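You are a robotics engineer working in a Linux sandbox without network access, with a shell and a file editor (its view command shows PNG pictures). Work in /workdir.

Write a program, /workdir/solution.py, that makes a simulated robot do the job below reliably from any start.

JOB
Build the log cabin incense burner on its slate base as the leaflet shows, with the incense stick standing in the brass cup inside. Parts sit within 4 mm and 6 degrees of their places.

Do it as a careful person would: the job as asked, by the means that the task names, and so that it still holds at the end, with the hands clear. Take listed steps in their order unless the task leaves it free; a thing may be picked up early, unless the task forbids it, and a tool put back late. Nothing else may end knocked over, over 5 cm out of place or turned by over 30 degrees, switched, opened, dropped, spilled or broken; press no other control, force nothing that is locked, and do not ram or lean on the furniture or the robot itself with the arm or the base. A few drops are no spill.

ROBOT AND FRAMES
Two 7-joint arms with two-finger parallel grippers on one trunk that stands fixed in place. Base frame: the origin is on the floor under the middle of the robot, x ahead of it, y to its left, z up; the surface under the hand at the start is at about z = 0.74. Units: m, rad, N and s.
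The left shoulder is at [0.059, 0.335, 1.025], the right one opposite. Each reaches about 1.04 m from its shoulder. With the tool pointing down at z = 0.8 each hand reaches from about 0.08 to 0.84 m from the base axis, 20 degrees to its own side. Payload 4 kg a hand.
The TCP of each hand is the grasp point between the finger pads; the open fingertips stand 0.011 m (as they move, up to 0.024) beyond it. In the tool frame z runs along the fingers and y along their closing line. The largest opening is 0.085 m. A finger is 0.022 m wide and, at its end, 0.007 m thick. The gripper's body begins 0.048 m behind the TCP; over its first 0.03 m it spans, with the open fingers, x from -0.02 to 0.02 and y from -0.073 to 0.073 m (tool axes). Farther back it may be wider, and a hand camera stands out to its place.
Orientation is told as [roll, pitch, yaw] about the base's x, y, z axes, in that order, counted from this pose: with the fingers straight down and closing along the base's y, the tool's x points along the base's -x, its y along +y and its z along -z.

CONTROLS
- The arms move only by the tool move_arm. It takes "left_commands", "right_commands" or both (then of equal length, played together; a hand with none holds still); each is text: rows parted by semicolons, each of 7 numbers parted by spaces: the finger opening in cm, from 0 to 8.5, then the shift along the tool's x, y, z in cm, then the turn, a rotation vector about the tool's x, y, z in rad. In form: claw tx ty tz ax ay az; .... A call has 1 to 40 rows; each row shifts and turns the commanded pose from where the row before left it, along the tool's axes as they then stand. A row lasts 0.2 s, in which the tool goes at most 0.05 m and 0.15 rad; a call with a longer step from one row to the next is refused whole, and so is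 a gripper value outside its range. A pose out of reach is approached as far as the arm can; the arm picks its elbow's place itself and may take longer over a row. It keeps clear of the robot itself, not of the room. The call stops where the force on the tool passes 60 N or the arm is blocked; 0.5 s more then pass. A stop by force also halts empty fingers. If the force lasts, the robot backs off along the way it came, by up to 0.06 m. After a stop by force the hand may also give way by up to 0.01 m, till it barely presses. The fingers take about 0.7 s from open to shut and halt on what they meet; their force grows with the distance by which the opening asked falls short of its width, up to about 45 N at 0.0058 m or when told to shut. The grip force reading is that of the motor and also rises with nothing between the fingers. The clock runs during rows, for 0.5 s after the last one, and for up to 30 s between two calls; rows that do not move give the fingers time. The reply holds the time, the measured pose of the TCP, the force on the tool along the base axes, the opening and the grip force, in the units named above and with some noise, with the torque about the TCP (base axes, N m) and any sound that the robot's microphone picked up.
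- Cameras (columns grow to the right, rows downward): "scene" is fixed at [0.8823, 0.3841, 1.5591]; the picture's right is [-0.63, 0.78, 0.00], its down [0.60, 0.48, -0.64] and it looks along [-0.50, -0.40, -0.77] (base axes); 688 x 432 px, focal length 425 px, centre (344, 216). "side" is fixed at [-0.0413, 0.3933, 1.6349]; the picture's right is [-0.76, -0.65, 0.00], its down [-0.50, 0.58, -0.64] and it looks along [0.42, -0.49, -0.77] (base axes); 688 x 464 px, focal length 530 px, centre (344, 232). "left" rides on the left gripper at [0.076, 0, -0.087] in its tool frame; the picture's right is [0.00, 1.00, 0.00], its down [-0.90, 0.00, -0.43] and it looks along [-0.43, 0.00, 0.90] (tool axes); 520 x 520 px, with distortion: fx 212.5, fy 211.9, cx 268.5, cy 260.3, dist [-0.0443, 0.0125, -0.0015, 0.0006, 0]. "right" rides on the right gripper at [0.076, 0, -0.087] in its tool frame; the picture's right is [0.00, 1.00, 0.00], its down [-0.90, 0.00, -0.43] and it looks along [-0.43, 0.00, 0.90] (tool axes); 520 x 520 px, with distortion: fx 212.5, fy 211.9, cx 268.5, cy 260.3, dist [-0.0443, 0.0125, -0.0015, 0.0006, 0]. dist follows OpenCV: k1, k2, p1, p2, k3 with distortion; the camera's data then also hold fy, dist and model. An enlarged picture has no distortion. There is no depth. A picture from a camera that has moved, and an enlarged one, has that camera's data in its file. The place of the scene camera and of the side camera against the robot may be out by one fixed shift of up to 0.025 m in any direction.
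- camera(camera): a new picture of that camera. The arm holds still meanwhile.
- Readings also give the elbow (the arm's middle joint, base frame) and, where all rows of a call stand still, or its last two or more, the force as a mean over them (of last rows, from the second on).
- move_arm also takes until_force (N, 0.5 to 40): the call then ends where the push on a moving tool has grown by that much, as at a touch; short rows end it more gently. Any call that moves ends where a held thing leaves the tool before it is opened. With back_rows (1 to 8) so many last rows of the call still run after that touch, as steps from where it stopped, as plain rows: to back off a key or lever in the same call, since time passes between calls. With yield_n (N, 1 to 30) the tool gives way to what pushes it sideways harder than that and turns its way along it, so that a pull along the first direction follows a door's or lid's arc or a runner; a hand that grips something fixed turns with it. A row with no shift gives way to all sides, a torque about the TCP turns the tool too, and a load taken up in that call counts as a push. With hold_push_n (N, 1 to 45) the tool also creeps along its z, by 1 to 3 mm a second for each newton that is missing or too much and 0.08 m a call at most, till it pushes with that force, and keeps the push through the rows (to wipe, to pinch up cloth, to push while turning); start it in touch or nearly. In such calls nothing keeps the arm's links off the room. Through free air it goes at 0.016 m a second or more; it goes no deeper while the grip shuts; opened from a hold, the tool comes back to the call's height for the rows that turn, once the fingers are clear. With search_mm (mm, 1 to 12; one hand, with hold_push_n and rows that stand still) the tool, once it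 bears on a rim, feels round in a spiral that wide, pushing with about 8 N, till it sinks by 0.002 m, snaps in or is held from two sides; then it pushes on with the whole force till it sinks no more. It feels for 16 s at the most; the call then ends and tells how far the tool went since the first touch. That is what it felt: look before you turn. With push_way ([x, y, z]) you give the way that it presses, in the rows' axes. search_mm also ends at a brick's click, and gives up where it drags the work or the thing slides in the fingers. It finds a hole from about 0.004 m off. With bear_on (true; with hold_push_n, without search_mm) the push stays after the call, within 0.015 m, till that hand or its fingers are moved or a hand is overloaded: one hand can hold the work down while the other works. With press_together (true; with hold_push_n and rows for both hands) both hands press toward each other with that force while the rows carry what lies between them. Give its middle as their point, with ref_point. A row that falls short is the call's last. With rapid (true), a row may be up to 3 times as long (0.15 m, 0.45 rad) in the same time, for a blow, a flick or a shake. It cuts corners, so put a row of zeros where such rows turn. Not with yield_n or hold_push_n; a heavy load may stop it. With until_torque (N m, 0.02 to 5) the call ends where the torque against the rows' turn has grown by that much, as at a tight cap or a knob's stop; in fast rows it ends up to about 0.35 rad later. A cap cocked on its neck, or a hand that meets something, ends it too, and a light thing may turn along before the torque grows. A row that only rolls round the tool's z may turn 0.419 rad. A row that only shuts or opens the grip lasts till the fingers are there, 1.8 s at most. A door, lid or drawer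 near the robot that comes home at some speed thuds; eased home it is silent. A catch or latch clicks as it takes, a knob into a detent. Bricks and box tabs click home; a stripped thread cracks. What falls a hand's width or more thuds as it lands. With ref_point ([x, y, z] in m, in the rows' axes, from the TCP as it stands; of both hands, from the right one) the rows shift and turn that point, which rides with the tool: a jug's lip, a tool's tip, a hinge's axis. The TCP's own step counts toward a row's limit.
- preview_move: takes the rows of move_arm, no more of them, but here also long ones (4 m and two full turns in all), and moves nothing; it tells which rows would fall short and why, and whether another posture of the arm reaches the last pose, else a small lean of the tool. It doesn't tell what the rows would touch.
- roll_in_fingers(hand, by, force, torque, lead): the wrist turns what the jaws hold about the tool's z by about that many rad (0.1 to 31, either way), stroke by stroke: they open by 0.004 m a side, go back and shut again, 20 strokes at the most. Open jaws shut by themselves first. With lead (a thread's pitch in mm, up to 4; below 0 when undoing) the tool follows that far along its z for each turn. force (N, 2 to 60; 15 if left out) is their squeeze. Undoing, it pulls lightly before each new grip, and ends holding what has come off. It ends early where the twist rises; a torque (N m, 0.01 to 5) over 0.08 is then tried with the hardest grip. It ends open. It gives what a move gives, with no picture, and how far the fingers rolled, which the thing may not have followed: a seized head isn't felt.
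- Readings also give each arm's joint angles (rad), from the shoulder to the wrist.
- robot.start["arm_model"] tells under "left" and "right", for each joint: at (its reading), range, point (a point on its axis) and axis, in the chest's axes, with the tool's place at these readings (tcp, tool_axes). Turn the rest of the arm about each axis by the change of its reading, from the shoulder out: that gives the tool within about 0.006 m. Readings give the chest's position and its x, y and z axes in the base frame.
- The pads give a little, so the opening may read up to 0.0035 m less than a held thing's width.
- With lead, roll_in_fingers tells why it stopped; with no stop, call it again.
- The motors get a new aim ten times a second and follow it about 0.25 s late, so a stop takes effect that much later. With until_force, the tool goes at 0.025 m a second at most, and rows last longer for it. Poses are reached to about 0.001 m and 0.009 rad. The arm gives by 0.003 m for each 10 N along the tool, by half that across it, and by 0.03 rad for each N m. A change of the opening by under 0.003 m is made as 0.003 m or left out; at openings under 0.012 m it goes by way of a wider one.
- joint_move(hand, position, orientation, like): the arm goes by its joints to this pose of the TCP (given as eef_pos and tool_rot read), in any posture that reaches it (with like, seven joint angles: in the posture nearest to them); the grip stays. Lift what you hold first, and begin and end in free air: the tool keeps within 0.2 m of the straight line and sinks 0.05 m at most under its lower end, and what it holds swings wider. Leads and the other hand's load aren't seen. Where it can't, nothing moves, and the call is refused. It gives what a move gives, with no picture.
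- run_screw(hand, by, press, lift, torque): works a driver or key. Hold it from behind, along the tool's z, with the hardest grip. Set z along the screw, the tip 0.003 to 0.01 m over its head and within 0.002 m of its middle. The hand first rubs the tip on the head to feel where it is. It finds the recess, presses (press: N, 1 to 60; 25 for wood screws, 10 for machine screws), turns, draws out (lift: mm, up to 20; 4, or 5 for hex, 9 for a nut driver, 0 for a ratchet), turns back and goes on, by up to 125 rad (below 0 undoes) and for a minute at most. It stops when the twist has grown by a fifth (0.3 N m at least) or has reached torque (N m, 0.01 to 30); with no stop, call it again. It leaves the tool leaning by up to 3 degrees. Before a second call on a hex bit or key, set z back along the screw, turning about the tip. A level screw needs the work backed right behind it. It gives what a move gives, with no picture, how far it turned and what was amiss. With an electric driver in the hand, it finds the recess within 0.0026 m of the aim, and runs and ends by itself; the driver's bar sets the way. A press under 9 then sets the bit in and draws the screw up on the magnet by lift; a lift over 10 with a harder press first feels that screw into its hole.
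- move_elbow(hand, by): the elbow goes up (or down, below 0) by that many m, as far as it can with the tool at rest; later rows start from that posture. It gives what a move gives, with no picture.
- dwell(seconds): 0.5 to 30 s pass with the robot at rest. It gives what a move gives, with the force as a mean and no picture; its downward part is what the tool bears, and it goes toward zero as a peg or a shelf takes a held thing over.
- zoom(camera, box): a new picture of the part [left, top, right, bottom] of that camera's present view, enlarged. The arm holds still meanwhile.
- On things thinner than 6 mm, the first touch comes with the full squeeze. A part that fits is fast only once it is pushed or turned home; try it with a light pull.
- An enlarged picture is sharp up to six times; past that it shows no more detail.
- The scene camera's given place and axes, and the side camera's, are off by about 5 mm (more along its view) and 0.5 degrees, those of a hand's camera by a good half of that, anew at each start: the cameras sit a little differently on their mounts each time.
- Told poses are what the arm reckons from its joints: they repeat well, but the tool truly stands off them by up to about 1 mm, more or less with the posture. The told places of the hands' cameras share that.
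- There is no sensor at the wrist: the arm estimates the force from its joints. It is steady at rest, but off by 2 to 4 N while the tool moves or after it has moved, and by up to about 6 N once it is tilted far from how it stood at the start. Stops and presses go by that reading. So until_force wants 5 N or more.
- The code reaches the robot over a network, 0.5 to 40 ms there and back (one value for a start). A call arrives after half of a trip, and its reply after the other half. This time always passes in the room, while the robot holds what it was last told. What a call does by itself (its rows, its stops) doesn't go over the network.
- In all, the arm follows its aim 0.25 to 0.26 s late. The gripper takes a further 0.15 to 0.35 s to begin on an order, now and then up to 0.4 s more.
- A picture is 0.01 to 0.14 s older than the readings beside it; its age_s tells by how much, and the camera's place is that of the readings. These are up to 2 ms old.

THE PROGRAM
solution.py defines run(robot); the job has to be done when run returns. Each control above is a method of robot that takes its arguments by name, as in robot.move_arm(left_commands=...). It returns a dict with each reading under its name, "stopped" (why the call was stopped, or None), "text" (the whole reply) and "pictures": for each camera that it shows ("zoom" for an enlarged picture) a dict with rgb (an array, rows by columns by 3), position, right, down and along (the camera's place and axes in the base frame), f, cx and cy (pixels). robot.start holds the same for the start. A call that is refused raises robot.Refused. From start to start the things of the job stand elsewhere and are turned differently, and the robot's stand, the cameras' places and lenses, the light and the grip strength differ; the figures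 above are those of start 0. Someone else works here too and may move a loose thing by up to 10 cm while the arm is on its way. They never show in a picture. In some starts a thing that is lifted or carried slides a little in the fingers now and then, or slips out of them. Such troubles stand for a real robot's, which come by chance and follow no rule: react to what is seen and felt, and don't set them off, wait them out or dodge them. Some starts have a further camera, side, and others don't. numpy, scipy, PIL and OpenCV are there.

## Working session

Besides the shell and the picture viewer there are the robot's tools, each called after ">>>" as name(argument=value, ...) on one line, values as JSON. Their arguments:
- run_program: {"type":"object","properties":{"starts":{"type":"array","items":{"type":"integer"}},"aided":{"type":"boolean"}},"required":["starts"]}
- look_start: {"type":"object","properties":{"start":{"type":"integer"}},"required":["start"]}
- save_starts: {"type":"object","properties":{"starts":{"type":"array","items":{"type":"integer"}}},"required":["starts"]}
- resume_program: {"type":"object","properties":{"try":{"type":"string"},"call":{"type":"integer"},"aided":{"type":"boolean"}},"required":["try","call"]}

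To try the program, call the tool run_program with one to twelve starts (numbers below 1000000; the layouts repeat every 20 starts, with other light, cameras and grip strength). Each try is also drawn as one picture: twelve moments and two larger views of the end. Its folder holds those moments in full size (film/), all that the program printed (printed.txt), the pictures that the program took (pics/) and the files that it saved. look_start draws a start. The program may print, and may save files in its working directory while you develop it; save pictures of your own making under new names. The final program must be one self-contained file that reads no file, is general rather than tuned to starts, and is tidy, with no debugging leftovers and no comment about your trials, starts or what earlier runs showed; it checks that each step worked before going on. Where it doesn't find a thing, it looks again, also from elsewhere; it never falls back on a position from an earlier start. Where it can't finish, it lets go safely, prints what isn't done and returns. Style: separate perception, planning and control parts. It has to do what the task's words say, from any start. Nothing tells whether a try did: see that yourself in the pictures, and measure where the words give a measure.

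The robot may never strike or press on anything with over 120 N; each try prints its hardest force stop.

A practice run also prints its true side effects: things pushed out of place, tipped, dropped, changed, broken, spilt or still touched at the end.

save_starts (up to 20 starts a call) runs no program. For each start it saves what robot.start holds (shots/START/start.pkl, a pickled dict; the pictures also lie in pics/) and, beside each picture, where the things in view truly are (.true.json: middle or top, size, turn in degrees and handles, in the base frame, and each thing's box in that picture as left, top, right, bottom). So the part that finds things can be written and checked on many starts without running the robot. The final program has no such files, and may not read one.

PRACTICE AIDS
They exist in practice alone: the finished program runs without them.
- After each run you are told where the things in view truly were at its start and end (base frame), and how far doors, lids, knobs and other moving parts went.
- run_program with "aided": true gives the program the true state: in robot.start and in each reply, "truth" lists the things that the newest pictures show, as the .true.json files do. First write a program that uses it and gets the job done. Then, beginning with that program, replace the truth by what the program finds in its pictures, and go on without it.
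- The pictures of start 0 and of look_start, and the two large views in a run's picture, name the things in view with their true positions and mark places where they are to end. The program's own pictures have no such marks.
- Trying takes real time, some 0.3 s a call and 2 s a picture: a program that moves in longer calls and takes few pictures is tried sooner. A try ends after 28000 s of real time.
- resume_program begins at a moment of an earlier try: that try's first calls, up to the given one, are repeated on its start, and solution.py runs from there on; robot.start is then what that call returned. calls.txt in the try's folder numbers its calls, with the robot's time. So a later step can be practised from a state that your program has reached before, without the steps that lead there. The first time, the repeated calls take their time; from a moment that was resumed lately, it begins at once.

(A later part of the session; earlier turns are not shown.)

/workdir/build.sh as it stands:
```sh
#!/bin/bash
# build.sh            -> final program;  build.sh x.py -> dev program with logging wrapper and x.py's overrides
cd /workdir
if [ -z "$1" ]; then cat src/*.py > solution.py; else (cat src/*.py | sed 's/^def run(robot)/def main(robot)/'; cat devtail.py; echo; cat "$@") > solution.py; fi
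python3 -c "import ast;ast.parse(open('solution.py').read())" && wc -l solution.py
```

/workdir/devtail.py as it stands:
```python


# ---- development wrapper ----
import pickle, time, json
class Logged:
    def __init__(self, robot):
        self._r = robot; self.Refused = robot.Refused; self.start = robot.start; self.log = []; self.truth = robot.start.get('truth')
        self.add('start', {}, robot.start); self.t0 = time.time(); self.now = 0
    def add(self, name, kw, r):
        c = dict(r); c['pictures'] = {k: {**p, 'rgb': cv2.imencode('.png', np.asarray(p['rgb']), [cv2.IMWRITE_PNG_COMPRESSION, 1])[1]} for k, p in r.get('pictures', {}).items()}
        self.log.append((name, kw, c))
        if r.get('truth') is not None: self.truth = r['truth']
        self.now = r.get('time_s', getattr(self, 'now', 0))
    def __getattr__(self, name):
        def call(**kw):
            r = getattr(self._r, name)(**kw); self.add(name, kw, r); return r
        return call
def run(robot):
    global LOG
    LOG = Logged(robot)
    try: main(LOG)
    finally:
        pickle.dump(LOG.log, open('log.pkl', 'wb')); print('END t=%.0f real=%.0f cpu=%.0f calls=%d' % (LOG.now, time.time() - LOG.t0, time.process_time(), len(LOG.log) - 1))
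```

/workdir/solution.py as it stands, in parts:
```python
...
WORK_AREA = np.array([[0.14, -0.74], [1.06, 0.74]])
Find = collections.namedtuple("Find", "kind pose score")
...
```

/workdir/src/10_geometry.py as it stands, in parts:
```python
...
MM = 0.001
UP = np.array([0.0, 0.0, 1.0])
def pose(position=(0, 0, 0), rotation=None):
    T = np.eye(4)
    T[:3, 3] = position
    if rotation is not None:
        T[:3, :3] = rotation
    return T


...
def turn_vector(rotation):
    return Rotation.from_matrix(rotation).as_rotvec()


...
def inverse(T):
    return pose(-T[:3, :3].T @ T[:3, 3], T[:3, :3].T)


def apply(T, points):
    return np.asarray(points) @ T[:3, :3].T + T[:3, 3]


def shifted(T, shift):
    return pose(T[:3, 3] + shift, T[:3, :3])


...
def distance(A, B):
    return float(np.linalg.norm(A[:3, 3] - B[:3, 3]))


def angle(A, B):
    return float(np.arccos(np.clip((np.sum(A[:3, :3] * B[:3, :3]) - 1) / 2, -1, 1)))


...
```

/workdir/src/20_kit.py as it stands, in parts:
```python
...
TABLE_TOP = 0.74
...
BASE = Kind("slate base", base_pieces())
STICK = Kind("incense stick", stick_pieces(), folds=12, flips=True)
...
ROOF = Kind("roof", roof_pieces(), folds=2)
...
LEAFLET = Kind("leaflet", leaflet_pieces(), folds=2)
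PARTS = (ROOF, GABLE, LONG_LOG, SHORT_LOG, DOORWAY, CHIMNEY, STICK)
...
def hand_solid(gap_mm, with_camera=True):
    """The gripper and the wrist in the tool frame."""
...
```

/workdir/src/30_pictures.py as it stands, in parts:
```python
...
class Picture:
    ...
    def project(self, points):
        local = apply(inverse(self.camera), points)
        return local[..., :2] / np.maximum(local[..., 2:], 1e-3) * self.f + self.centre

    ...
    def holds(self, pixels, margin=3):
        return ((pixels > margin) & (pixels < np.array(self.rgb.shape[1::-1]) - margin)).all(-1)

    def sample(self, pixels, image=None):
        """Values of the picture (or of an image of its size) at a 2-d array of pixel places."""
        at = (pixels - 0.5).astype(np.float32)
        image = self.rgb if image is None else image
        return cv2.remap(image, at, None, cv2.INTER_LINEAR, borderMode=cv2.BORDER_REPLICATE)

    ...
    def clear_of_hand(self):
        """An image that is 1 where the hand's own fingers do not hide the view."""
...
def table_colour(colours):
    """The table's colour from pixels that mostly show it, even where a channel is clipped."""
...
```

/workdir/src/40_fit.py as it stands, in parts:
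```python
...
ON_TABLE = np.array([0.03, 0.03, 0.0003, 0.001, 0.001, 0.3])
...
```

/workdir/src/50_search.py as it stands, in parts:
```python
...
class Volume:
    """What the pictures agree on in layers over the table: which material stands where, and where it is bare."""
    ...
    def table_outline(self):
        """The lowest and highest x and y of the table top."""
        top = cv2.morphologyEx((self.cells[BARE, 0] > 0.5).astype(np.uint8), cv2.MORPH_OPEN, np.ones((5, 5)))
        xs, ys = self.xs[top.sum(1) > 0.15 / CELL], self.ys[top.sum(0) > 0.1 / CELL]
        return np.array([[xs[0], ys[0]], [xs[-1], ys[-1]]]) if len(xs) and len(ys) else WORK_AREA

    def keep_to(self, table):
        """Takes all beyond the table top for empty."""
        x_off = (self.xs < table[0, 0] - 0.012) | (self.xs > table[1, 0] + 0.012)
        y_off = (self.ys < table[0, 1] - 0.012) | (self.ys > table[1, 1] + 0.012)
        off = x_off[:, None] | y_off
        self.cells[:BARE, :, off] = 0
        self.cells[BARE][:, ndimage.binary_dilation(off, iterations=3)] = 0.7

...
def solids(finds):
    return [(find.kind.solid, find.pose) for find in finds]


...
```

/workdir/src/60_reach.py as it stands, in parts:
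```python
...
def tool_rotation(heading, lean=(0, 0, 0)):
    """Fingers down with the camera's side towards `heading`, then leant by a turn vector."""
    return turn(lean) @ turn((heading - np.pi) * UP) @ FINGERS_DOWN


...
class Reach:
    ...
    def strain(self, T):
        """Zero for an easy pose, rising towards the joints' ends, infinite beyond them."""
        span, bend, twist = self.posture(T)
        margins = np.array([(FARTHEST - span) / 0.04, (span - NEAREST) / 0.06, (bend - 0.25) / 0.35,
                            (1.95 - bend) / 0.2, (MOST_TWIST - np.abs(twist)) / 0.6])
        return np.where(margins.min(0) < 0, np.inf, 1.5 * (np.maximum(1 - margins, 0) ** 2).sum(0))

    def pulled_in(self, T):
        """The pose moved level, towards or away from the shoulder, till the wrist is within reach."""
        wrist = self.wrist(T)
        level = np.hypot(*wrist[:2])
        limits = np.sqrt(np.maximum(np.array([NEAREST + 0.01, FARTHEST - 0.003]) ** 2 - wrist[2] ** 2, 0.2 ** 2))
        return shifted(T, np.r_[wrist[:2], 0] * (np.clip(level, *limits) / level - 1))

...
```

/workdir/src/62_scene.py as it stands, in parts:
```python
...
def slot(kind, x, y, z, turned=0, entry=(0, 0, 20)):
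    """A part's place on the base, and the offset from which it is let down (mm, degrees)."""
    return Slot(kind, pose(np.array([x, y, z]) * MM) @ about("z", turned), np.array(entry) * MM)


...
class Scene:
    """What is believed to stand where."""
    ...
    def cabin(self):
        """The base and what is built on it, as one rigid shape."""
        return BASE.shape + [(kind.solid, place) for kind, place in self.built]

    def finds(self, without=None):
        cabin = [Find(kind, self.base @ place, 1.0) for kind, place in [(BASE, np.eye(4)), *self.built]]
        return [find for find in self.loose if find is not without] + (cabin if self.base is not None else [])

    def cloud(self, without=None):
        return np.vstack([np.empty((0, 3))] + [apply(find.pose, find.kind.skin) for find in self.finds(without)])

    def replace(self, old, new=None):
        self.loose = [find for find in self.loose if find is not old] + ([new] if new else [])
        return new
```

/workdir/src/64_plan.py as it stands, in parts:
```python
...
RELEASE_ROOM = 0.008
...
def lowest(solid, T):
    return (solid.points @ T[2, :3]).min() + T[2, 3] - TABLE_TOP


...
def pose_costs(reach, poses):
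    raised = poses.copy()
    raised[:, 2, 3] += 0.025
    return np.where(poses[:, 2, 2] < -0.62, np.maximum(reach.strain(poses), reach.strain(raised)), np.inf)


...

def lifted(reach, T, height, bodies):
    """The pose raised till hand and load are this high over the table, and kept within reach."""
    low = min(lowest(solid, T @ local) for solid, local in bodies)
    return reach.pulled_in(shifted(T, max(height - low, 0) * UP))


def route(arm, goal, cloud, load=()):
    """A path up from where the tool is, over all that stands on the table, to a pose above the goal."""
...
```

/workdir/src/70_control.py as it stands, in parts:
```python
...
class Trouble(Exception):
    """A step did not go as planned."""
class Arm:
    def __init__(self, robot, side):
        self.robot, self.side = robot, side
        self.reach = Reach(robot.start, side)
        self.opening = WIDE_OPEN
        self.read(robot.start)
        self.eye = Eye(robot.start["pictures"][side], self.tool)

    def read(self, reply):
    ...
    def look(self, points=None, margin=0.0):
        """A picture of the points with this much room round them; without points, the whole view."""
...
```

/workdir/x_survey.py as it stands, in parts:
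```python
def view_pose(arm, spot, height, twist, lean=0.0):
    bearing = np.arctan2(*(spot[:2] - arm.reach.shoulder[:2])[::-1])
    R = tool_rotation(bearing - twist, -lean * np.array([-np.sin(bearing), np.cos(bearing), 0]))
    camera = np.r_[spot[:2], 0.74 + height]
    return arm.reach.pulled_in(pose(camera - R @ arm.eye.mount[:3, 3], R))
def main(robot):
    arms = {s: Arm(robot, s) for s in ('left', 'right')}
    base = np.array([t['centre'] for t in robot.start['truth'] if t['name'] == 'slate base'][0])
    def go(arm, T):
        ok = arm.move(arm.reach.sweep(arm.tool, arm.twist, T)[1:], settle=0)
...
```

```bash
cd /workdir && python3 - <<'E'
def sub(f,a,b,n=1):
    s=open(f).read(); assert a in s,(f,a); open(f,'w').write(s.replace(a,b))
sub('src/64_plan.py','''    return np.where(poses[:, 2, 2] < -0.62, np.maximum(reach.strain(poses), reach.strain(raised)), np.inf)''',
'''    across = np.maximum(-np.sign(reach.shoulder[1]) * poses[:, 1, 3] - 0.1, 0)
    cost = np.maximum(reach.strain(poses), reach.strain(raised)) + (across / 0.2) ** 2
    return np.where(poses[:, 2, 2] < -0.62, cost, np.inf)''')
sub('src/64_plan.py','''def lifted(''','''def view_pose(arm, spot, height, twist, lean=0.0):
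    """A tool pose that puts the camera at this height over a spot, as near as the arm can."""
    bearing = np.arctan2(*(np.asarray(spot)[:2] - arm.reach.shoulder[:2])[::-1])
    R = tool_rotation(bearing - twist, lean * np.array([np.sin(bearing), -np.cos(bearing), 0]))
    camera = np.r_[spot[0], spot[1], TABLE_TOP + height]
    return arm.reach.pulled_in(pose(camera - R @ arm.eye.mount[:3, 3], R))


def lifted(''')
sub('src/70_control.py','''        self.robot, self.side = robot, side
''','''        self.robot, self.side = robot, side
        self.sign = 1 if side == "left" else -1
''')
E
cat > src/80_job.py <<'E'


# ---------------------------------------------------------------------------
# The job
# ---------------------------------------------------------------------------

TOUCH = 8.0
SURVEY_HEIGHT = 0.43
CABIN_DOUBT = np.array([0.01, 0.01, 0.0008, 0.002, 0.002, 0.1])
LOOSE_IN_HAND = np.array([0.008, 0.0006, 0.008, 0.02, 0.2, 0.02])
FAST_IN_HAND = np.array([0.001, 0.0004, 0.0007, 0.006, 0.012, 0.01])
SEAT_DOUBT = np.array([0.004, 0.004, 0.003, 0.04, 0.04, 0.06])


class Builder:
    def __init__(self, robot):
        self.arms = {side: Arm(robot, side) for side in ("right", "left")}
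        self.scene = Scene()
        self.busy = "left"

    # --- getting about

    def travel(self, arm, goal, load=(), settle=2):
        if not arm.move(route(arm, goal, self.scene.cloud(), load), settle=settle):
            raise Trouble(f"the {arm.side} arm did not get to where it was sent")

    def park(self, arm):
        self.travel(arm, view_pose(arm, (0.42, 0.63 * arm.sign), 0.4, np.clip(arm.twist, -1.2, 1.2)), settle=0)

    def use(self, side):
        if side != self.busy:
            self.park(self.arms[self.busy])
            self.busy = side
        return self.arms[side]

    # --- looking

    def view(self, arm, spot, height=SURVEY_HEIGHT, twist=0.0, lean=0.0, points=None):
        self.travel(arm, view_pose(arm, spot, height, twist, lean))
        return arm.look(points, 0.02)

    def survey(self):
        scene, pictures = self.scene, []
        for side in self.arms:
            arm = self.use(side)
            s, twist = arm.sign, np.sign(arm.twist)
            first = self.view(arm, (0.45, 0.08 * s), twist=1.8 * twist)
            middle = np.array(list(itertools.product(np.linspace(0.42, 0.7, 50), np.linspace(-0.3, 0.3, 100), [TABLE_TOP])))
            pixels = first.project(middle)[None]
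            seen = first.holds(pixels) & (first.sample(pixels, first.clear_of_hand()) > 0.5)
            arm.eye.white = table_colour(first.sample(pixels)[seen])
            scene.base = search([first], Volume([first], WORK_AREA), {BASE: 1})[0].pose
            corners = apply(scene.base, BASE.hull.points)
            close = [self.view(arm, scene.base[:2, 3], 0.24, share * twist, lean, corners)
                     for share, lean in ((1.9, 0.0), (-1.5, 0.0), (0.0, 0.3))]
            scene.base = fit_shape([first, *close], BASE.shape, scene.base, eye=arm.eye, reaches=(14, 7, 3, 1.5, 1.2)).pose
            pictures += [first, self.view(arm, (0.68, 0.1 * s), lean=0.25), self.view(arm, (0.68, 0.4 * s), lean=0.2),
                         self.view(arm, (0.44, 0.42 * s))]
        volume = Volume(pictures, WORK_AREA)
        scene.table = volume.table_outline()
        volume.keep_to(scene.table)
        found = search(pictures, volume, {kind: kind.count for kind in (LEAFLET, *PARTS)}, scene.finds())
        scene.loose = [find for find in found if find.score > 0.45]

    def look_round(self, arm, part):
        """Looks for a part that is not where it was."""
        self.scene.replace(part)
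        spot = part.pose[:2, 3]
        pictures = [self.view(arm, spot + offset, 0.36, np.clip(arm.twist, -2, 2)) for offset in ([0, 0.06], [0, -0.06])]
        volume = Volume(pictures, np.array([spot - 0.3, spot + 0.3]))
        volume.keep_to(self.scene.table)
        self.scene.loose += [find for find in search(pictures, volume, {part.kind: 1}, self.scene.finds()) if find.score > 0.45]

    def sight(self, arm, part):
        """The part as the arm's camera sees it now."""
        picture = arm.look(apply(part.pose, part.kind.hull.points), 0.02)
        fit = fit_shape([picture], part.kind.shape, part.pose, solids(self.scene.finds(part)), reaches=(7, 3, 1.2))
        if fit.score < 0.5:
            self.look_round(arm, part)
            raise Trouble(f"the {part.kind.name} is not where it was")
        return self.scene.replace(part, Find(part.kind, fit.pose, fit.score))

    def sight_cabin(self, picture, others):
        scene = self.scene
        fit = fit_shape([picture], scene.cabin(), scene.base, [*solids(scene.loose), *others], doubt=CABIN_DOUBT,
                        reaches=(6, 2.5, 1.2))
        if fit.score > 0.5 and fit.doubt[:2].max() < 0.5 * MM:
            scene.base = fit.pose

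    def sight_load(self, arm, kind, held):
        """Where the part sits in the hand."""
        picture = arm.look(apply(arm.tool @ held, kind.hull.points), 0.012)
        tool, others = picture.tool, solids(self.scene.finds())
        fit = fit_shape([picture], kind.shape, tool @ held, others, tool, LOOSE_IN_HAND, (8, 3, 1.2))
        if distance(fit.pose, tool @ held) < 2 * MM and angle(fit.pose, tool @ held) < 0.025:
            fit = fit_shape([picture], kind.shape, tool @ held, others, tool, FAST_IN_HAND, (2.5, 1.2))
        arm.tool = tool
        return inverse(tool) @ fit.pose

    # --- moving a part

    def pick(self, arm, plan):
        part = plan.part
        arm.opening = plan.opening
        self.travel(arm, shifted(part.pose @ plan.take, 0.06 * UP))
        part = self.sight(arm, part)
        hand = hand_solid(round(plan.opening / MM))
        rise = (apply(part.pose, part.kind.hull.points)[:, 2].max() - TABLE_TOP
                - lowest(hand, part.pose @ plan.take) + 0.008) * UP
        if not arm.move([shifted(part.pose @ plan.take, rise)], settle=2):
            raise Trouble(f"the hand did not get down to the {part.kind.name}")
        part = self.sight(arm, part)
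        take = part.pose @ plan.take
        if not arm.move([shifted(take, rise - 0.004 * UP), take], until_force=TOUCH):
            raise Trouble(f"the hand touched something on its way to the {part.kind.name}")
        arm.set_fingers(plan.grip.width - (0.0018 if part.kind is STICK else 0.006))
        if arm.squeeze < 5 or abs(arm.gap - plan.grip.width) > 0.004:
            arm.set_fingers(plan.opening)
            raise Trouble(f"the fingers did not take the {part.kind.name}")
        self.scene.replace(part)

    def place(self, arm, plan):
        scene, kind, held, goal = self.scene, plan.part.kind, plan.held, plan.slot

        def tool_at(offset):
            return scene.base @ shifted(goal.place, offset) @ inverse(held)

        def measure():
            now = self.sight_load(arm, kind, held)
            self.sight_cabin(arm.look(apply(scene.base, BASE.hull.points), 0.015), [(kind.solid, arm.tool @ now)])
            return now

        self.travel(arm, tool_at(goal.entry + 0.02 * UP), [(kind.solid, held)])
        held = measure()
        if not arm.move([tool_at(goal.entry + 0.01 * UP), tool_at(goal.entry)], settle=2):
            raise Trouble(f"the {kind.name} did not get to its place")
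        held = measure()
        arm.move([tool_at((goal.entry[2] - 0.003) * UP), tool_at(-0.0005 * UP)], until_force=TOUCH, settle=1)
        arm.set_fingers(plan.grip.width + RELEASE_ROOM)
        arm.move([arm.reach.pulled_in(shifted(arm.tool, rise * UP)) for rise in (0.015, 0.04, 0.07)], settle=2)
        picture = arm.look(apply(scene.base, BASE.hull.points), 0.03)
        self.sight_cabin(picture, [(kind.solid, scene.base @ goal.place)])
        fit_shape([picture], kind.shape, scene.base @ goal.place, solids(scene.finds()), doubt=SEAT_DOUBT, reaches=(6, 2.5, 1.2))
        scene.built.append((kind, goal.place))

    def build(self):
        self.survey()
        for step in STEPS:
            open_slots = list(step)
            for _ in range(4):
                kind = step[0].kind
                plan = plan_move(self.scene, self.arms, [f for f in self.scene.loose if f.kind is kind], open_slots, self.busy)
                if plan is None:
                    return print(f"no way to move the {kind.name}")
                arm = self.use(plan.side)
                try:
                    if kind is ROOF:
                        self.travel(arm, shifted(self.scene.base @ plan.slot.place @ plan.grip.tool, 0.03 * UP))
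                        self.sight_cabin(arm.look(apply(self.scene.base, BASE.hull.points), 0.03), [])
                    self.pick(arm, plan)
                except Trouble as trouble:
                    print(trouble)
                    continue
                self.place(arm, plan)
                open_slots.remove(min(open_slots, key=lambda s: distance(s.place, plan.slot.place)) if len(open_slots) < 2
                                  else open_slots[0]) if False else None
                open_slots = [s for s in open_slots if distance(s.place, plan.slot.place) > 0.05]
                if not open_slots:
                    break
        self.park(self.arms[self.busy])


def run(robot):
    Builder(robot).build()
E
python3 - <<'E'
s=open('/workdir/src/80_job.py').read()
i=s.index("                open_slots.remove(");j=s.index("                open_slots = [s for")
open('/workdir/src/80_job.py','w').write(s[:i]+s[j:])
E
cat > x_trace.py <<'E'
import traceback
TRACE = open('trace.txt', 'w')
def say(*a): TRACE.write('%6.1f #%d ' % (LOG.now, len(LOG.log) - 1) + ' '.join(str(x) for x in a) + '\n'); TRACE.flush()
def v(a, k=1000, n=1): return '[' + ' '.join('%.*f' % (n, x * k) for x in np.ravel(a)) + ']'
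KN = {id(k.solid): k.name for k in (BASE, LEAFLET, *PARTS)}
_fit = fit_shape
def fit_shape(pictures, shape, guess, others=(), frame=None, doubt=ON_TABLE, reaches=(10, 4, 1.5), eye=None):
    f = _fit(pictures, shape, guess, others, frame, doubt, reaches, eye)
    if not QUIET:
        F = (pose() if frame is None else frame)[:3, :3]; c = shape[0][0].middle
        say('   fit', KN.get(id(shape[0][0])), 's%.2f' % f.score, 'd', v(F.T @ (apply(f.pose, c) - apply(guess, c))), v(F.T @ turn_vector(f.pose[:3, :3] @ guess[:3, :3].T), 57.3), 'at', v(apply(f.pose, c), n=0), 'sd', v(f.doubt[:3], n=2), *(['eye', v(eye.error)] if eye else []))
    return f
QUIET = False
_search = search
def search(*a, **k):
    global QUIET
    QUIET = True
    try: r = _search(*a, **k)
    finally: QUIET = False
    say('search', *['%s %.2f %s%s;' % (f.kind.name, f.score, v(f.pose[:2, 3], n=0), '' if abs(f.pose[2, 2]) > 0.99 else ' tilt%.0f' % np.degrees(np.arccos(f.pose[2, 2]))) for f in r]); return r
_plan = plan_move
def plan_move(*a, **k):
    p = _plan(*a, **k)
    say('PLAN', *((p.part.kind.name, p.side, 'at', v(p.part.pose[:3, 3], n=0), 'lean %.0f' % np.degrees(np.arctan2(p.grip.tool[2, 0], -p.grip.tool[2, 2])), 'open %.0f cost %.1f' % (p.opening * 1000, p.cost)) if p else ['none'])); return p
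_move = Arm.move
def move(self, path, *a, **k):
    ok = _move(self, path, *a, **k)
    if not ok or 'until_force' in k or distance(self.tool, path[-1]) > 0.0015:
        say('  move', self.side, ok, self.stopped, 'left', v(path[-1][:3, 3] - self.tool[:3, 3]), '%.1fdeg' % np.degrees(angle(self.tool, path[-1])), 'F', v(self.force, 1), 'gap %.1f sq %.0f' % (self.gap * 1000, self.squeeze), *([] if ok else [[l for l in LOG.log[-1][2]['text'].split('\n') if not l.startswith(('left_', 'right_', 'chest', 'time'))]]))
    return ok
Arm.move = move
_fingers = Arm.set_fingers
def set_fingers(self, o):
    _fingers(self, o); say('  fingers %.1f -> gap %.1f sq %.0f' % (o * 1000, self.gap * 1000, self.squeeze), 'F', v(self.force, 1))
Arm.set_fingers = set_fingers
_tinit = Trouble.__init__
def tinit(self, *a): _tinit(self, *a); say('TROUBLE', *a)
Trouble.__init__ = tinit
_main = main
def main(robot):
    try: _main(robot)
    except Exception: say(traceback.format_exc()); print(traceback.format_exc()[-400:])
E
./build.sh x_trace.py
```

```text
1308 solution.py
```

>>> run_program(starts=[0,4,5,6], aided=true)

```text
start 0: the program ran to its end; ended at 0 s after 0 calls; force stops 0; side effects: none; picture: runs/009_start0/film.png
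truly, at the start (base frame, m): slate base middle [0.531, -0.054, 0.754], turned -95.0 degrees; incense stick middle [0.321, -0.001, 0.755], turned 43.0 degrees; short notched log middle [0.254, -0.284, 0.753], turned -74.0 degrees; long notched log middle [0.272, 0.312, 0.753], turned -79.0 degrees; short notched log middle [0.376, -0.32, 0.753], turned 35.0 degrees; long notched log middle [0.35, 0.298, 0.753], turned -84.0 degrees; short notched log middle [0.468, -0.514, 0.753], turned 17.0 degrees; long notched log middle [0.414, 0.238, 0.753], turned -91.0 degrees; short notched log middle [0.319, -0.121, 0.753], turned -2.0 degrees; long notched log middle [0.463, 0.228, 0.753], turned -93.0 degrees; cabin gable middle [0.535, 0.234, 0.772], turned -85.0 degrees; cabin gable middle [0.614, 0.242, 0.772], turned -103.0 degrees; cabin doorway middle [0.359, 0.109, 0.768], turned 119.0 degrees; cabin roof middle [0.572, -0.286, 0.786], turned -178.0 degrees; stone chimney middle [0.249, 0.051, 0.757], turned 133.0 degrees; log cabin leaflet middle [0.799, -0.04, 0.873], turned -90.0 degrees
truly, at the end (base frame, m): slate base middle [0.531, -0.054, 0.754], turned -95.0 degrees; incense stick middle [0.321, -0.001, 0.755], turned 43.0 degrees; short notched log middle [0.254, -0.284, 0.753], turned -74.0 degrees; long notched log middle [0.272, 0.312, 0.753], turned -79.0 degrees; short notched log middle [0.376, -0.32, 0.753], turned 35.0 degrees; long notched log middle [0.35, 0.298, 0.753], turned -84.0 degrees; short notched log middle [0.468, -0.514, 0.753], turned 17.0 degrees; long notched log middle [0.414, 0.238, 0.753], turned -91.0 degrees; short notched log middle [0.319, -0.121, 0.753], turned -2.0 degrees; long notched log middle [0.463, 0.228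, 0.753], turned -93.0 degrees; cabin gable middle [0.535, 0.234, 0.772], turned -85.0 degrees; cabin gable middle [0.614, 0.242, 0.772], turned -103.0 degrees; cabin doorway middle [0.359, 0.109, 0.768], turned 119.0 degrees; cabin roof middle [0.572, -0.286, 0.786], turned -178.0 degrees; stone chimney middle [0.249, 0.051, 0.757], turned 133.0 degrees; log cabin leaflet middle [0.799, -0.04, 0.873], turned -90.0 degrees
                                                          ~~~~~~~~~~^^^^^^^^^
  File "solution.py", line 841, in finds
    cabin = [Find(kind, self.base @ place, 1.0) for kind, place in [(BASE, np.eye(4)), *self.built]]
                        ~~~~~~~~~~^~~~~~~
ValueError: matmul: Input operand 0 does not have enough dimensions (has 0, gufunc core with signature (n?,k),(k,m?)->(n?,m?) requires 1)

END t=0 real=0 cpu=1 calls=0

start 4: the program ran to its end; ended at 0 s after 0 calls; force stops 0; side effects: none; picture: runs/009_start4/film.png
truly, at the start (base frame, m): slate base middle [0.538, 0.041, 0.754], turned -76.0 degrees; incense stick middle [0.305, -0.09, 0.755], turned -21.0 degrees; short notched log middle [0.415, -0.154, 0.753], turned 0.0 degrees; long notched log middle [0.289, 0.355, 0.753], turned -87.0 degrees; short notched log middle [0.387, -0.222, 0.753], turned -6.0 degrees; long notched log middle [0.429, 0.341, 0.753], turned -80.0 degrees; short notched log middle [0.403, -0.307, 0.753], turned -170.0 degrees; long notched log middle [0.353, 0.383, 0.753], turned 87.0 degrees; short notched log middle [0.452, -0.433, 0.753], turned -91.0 degrees; long notched log middle [0.714, 0.2, 0.753], turned 89.0 degrees; cabin gable middle [0.598, 0.268, 0.772], turned 79.0 degrees; cabin gable middle [0.605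, 0.471, 0.772], turned -152.0 degrees; cabin doorway middle [0.375, -0.084, 0.768], turned 139.0 degrees; cabin roof middle [0.599, -0.264, 0.786], turned -90.0 degrees; stone chimney middle [0.361, -0.018, 0.757], turned 99.0 degrees; log cabin leaflet middle [0.857, 0.054, 0.873], turned -90.0 degrees
truly, at the end (base frame, m): slate base middle [0.538, 0.041, 0.754], turned -76.0 degrees; incense stick middle [0.305, -0.09, 0.755], turned -21.0 degrees; short notched log middle [0.415, -0.154, 0.753], turned 0.0 degrees; long notched log middle [0.289, 0.355, 0.753], turned -87.0 degrees; short notched log middle [0.387, -0.222, 0.753], turned -6.0 degrees; long notched log middle [0.429, 0.341, 0.753], turned -80.0 degrees; short notched log middle [0.403, -0.307, 0.753], turned -170.0 degrees; long notched log middle [0.353, 0.383, 0.753], turned 87.0 degrees; short notched log middle [0.452, -0.433, 0.753], turned -91.0 degrees; long notched log middle [0.714, 0.2, 0.753], turned 89.0 degrees; cabin gable middle [0.598, 0.268, 0.772], turned 79.0 degrees; cabin gable middle [0.605, 0.471, 0.772], turned -152.0 degrees; cabin doorway middle [0.375, -0.084, 0.768], turned 139.0 degrees; cabin roof middle [0.599, -0.264, 0.786], turned -90.0 degrees; stone chimney middle [0.361, -0.018, 0.757], turned 99.0 degrees; log cabin leaflet middle [0.857, 0.054, 0.873], turned -90.0 degrees
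                                                          ~~~~~~~~~~^^^^^^^^^
  File "solution.py", line 841, in finds
    cabin = [Find(kind, self.base @ place, 1.0) for kind, place in [(BASE, np.eye(4)), *self.built]]
                        ~~~~~~~~~~^~~~~~~
ValueError: matmul: Input operand 0 does not have enough dimensions (has 0, gufunc core with signature (n?,k),(k,m?)->(n?,m?) requires 1)

END t=0 real=0 cpu=1 calls=0

start 5: the program ran to its end; ended at 0 s after 0 calls; force stops 0; side effects: none; picture: runs/009_start5/film.png
truly, at the start (base frame, m): slate base middle [0.538, -0.089, 0.754], turned -92.0 degrees; incense stick middle [0.299, 0.088, 0.755], turned 25.0 degrees; short notched log middle [0.334, -0.138, 0.753], turned 165.0 degrees; long notched log middle [0.291, 0.252, 0.753], turned -84.0 degrees; short notched log middle [0.329, -0.248, 0.753], turned -11.0 degrees; long notched log middle [0.342, 0.23, 0.753], turned -90.0 degrees; short notched log middle [0.272, -0.461, 0.753], turned -100.0 degrees; long notched log middle [0.41, 0.232, 0.753], turned -89.0 degrees; short notched log middle [0.38, -0.452, 0.753], turned 89.0 degrees; long notched log middle [0.462, 0.219, 0.753], turned -90.0 degrees; cabin gable middle [0.533, 0.267, 0.772], turned -93.0 degrees; cabin gable middle [0.604, 0.181, 0.772], turned 111.0 degrees; cabin doorway middle [0.235, 0.255, 0.768], turned 92.0 degrees; cabin roof middle [0.544, -0.361, 0.786], turned -100.0 degrees; stone chimney middle [0.382, -0.055, 0.757], turned -67.0 degrees; log cabin leaflet middle [0.787, 0.063, 0.873], turned -84.0 degrees
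truly, at the end (base frame, m): slate base middle [0.538, -0.089, 0.754], turned -92.0 degrees; incense stick middle [0.299, 0.088, 0.755], turned 25.0 degrees; short notched log middle [0.334, -0.138, 0.753], turned 165.0 degrees; long notched log middle [0.291, 0.252, 0.753], turned -84.0 degrees; short notched log middle [0.329, -0.248, 0.753], turned -11.0 degrees; long notched log middle [0.342, 0.23, 0.753], turned -90.0 degrees; short notched log middle [0.272, -0.461, 0.753], turned -100.0 degrees; long notched log middle [0.41, 0.232, 0.753], turned -89.0 degrees; short notched log middle [0.38, -0.452, 0.753], turned 89.0 degrees; long notched log middle [0.462, 0.219, 0.753], turned -90.0 degrees; cabin gable middle [0.533, 0.267, 0.772], turned -93.0 degrees; cabin gable middle [0.604, 0.181, 0.772], turned 111.0 degrees; cabin doorway middle [0.235, 0.255, 0.768], turned 92.0 degrees; cabin roof middle [0.544, -0.361, 0.786], turned -100.0 degrees; stone chimney middle [0.382, -0.055, 0.757], turned -67.0 degrees; log cabin leaflet middle [0.787, 0.063, 0.873], turned -84.0 degrees
                                                          ~~~~~~~~~~^^^^^^^^^
  File "solution.py", line 841, in finds
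    cabin = [Find(kind, self.base @ place, 1.0) for kind, place in [(BASE, np.eye(4)), *self.built]]
                        ~~~~~~~~~~^~~~~~~
ValueError: matmul: Input operand 0 does not have enough dimensions (has 0, gufunc core with signature (n?,k),(k,m?)->(n?,m?) requires 1)

END t=0 real=0 cpu=1 calls=0

start 6: the program ran to its end; ended at 0 s after 0 calls; force stops 0; side effects: none; picture: runs/009_start6/film.png
truly, at the start (base frame, m): slate base middle [0.506, 0.064, 0.754], turned 13.0 degrees; incense stick middle [0.519, -0.117, 0.755], turned -152.0 degrees; short notched log middle [0.357, -0.425, 0.753], turned -153.0 degrees; long notched log middle [0.293, 0.383, 0.753], turned -91.0 degrees; short notched log middle [0.313, -0.158, 0.753], turned 3.0 degrees; long notched log middle [0.343, 0.348, 0.753], turned -88.0 degrees; short notched log middle [0.332, -0.249, 0.753], turned 2.0 degrees; long notched log middle [0.408, 0.382, 0.753], turned -86.0 degrees; short notched log middle [0.296, -0.321, 0.753], turned 2.0 degrees; long notched log middle [0.476, 0.344, 0.753], turned -97.0 degrees; cabin gable middle [0.572, 0.309, 0.772], turned 96.0 degrees; cabin gable middle [0.717, 0.307, 0.772], turned 94.0 degrees; cabin doorway middle [0.267, -0.009, 0.768], turned 173.0 degrees; cabin roof middle [0.546, -0.252, 0.786], turned -87.0 degrees; stone chimney middle [0.306, 0.055, 0.757], turned -135.0 degrees; log cabin leaflet middle [0.791, -0.039, 0.873], turned -89.0 degrees
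truly, at the end (base frame, m): slate base middle [0.506, 0.064, 0.754], turned 13.0 degrees; incense stick middle [0.519, -0.117, 0.755], turned -152.0 degrees; short notched log middle [0.357, -0.425, 0.753], turned -153.0 degrees; long notched log middle [0.293, 0.383, 0.753], turned -91.0 degrees; short notched log middle [0.313, -0.158, 0.753], turned 3.0 degrees; long notched log middle [0.343, 0.348, 0.753], turned -88.0 degrees; short notched log middle [0.332, -0.249, 0.753], turned 2.0 degrees; long notched log middle [0.408, 0.382, 0.753], turned -86.0 degrees; short notched log middle [0.296, -0.321, 0.753], turned 2.0 degrees; long notched log middle [0.476, 0.344, 0.753], turned -97.0 degrees; cabin gable middle [0.572, 0.309, 0.772], turned 96.0 degrees; cabin gable middle [0.717, 0.307, 0.772], turned 94.0 degrees; cabin doorway middle [0.267, -0.009, 0.768], turned 173.0 degrees; cabin roof middle [0.546, -0.252, 0.786], turned -87.0 degrees; stone chimney middle [0.306, 0.055, 0.757], turned -135.0 degrees; log cabin leaflet middle [0.791, -0.039, 0.873], turned -89.0 degrees
                                                          ~~~~~~~~~~^^^^^^^^^
  File "solution.py", line 841, in finds
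    cabin = [Find(kind, self.base @ place, 1.0) for kind, place in [(BASE, np.eye(4)), *self.built]]
                        ~~~~~~~~~~^~~~~~~
ValueError: matmul: Input operand 0 does not have enough dimensions (has 0, gufunc core with signature (n?,k),(k,m?)->(n?,m?) requires 1)

END t=0 real=0 cpu=1 calls=0
```

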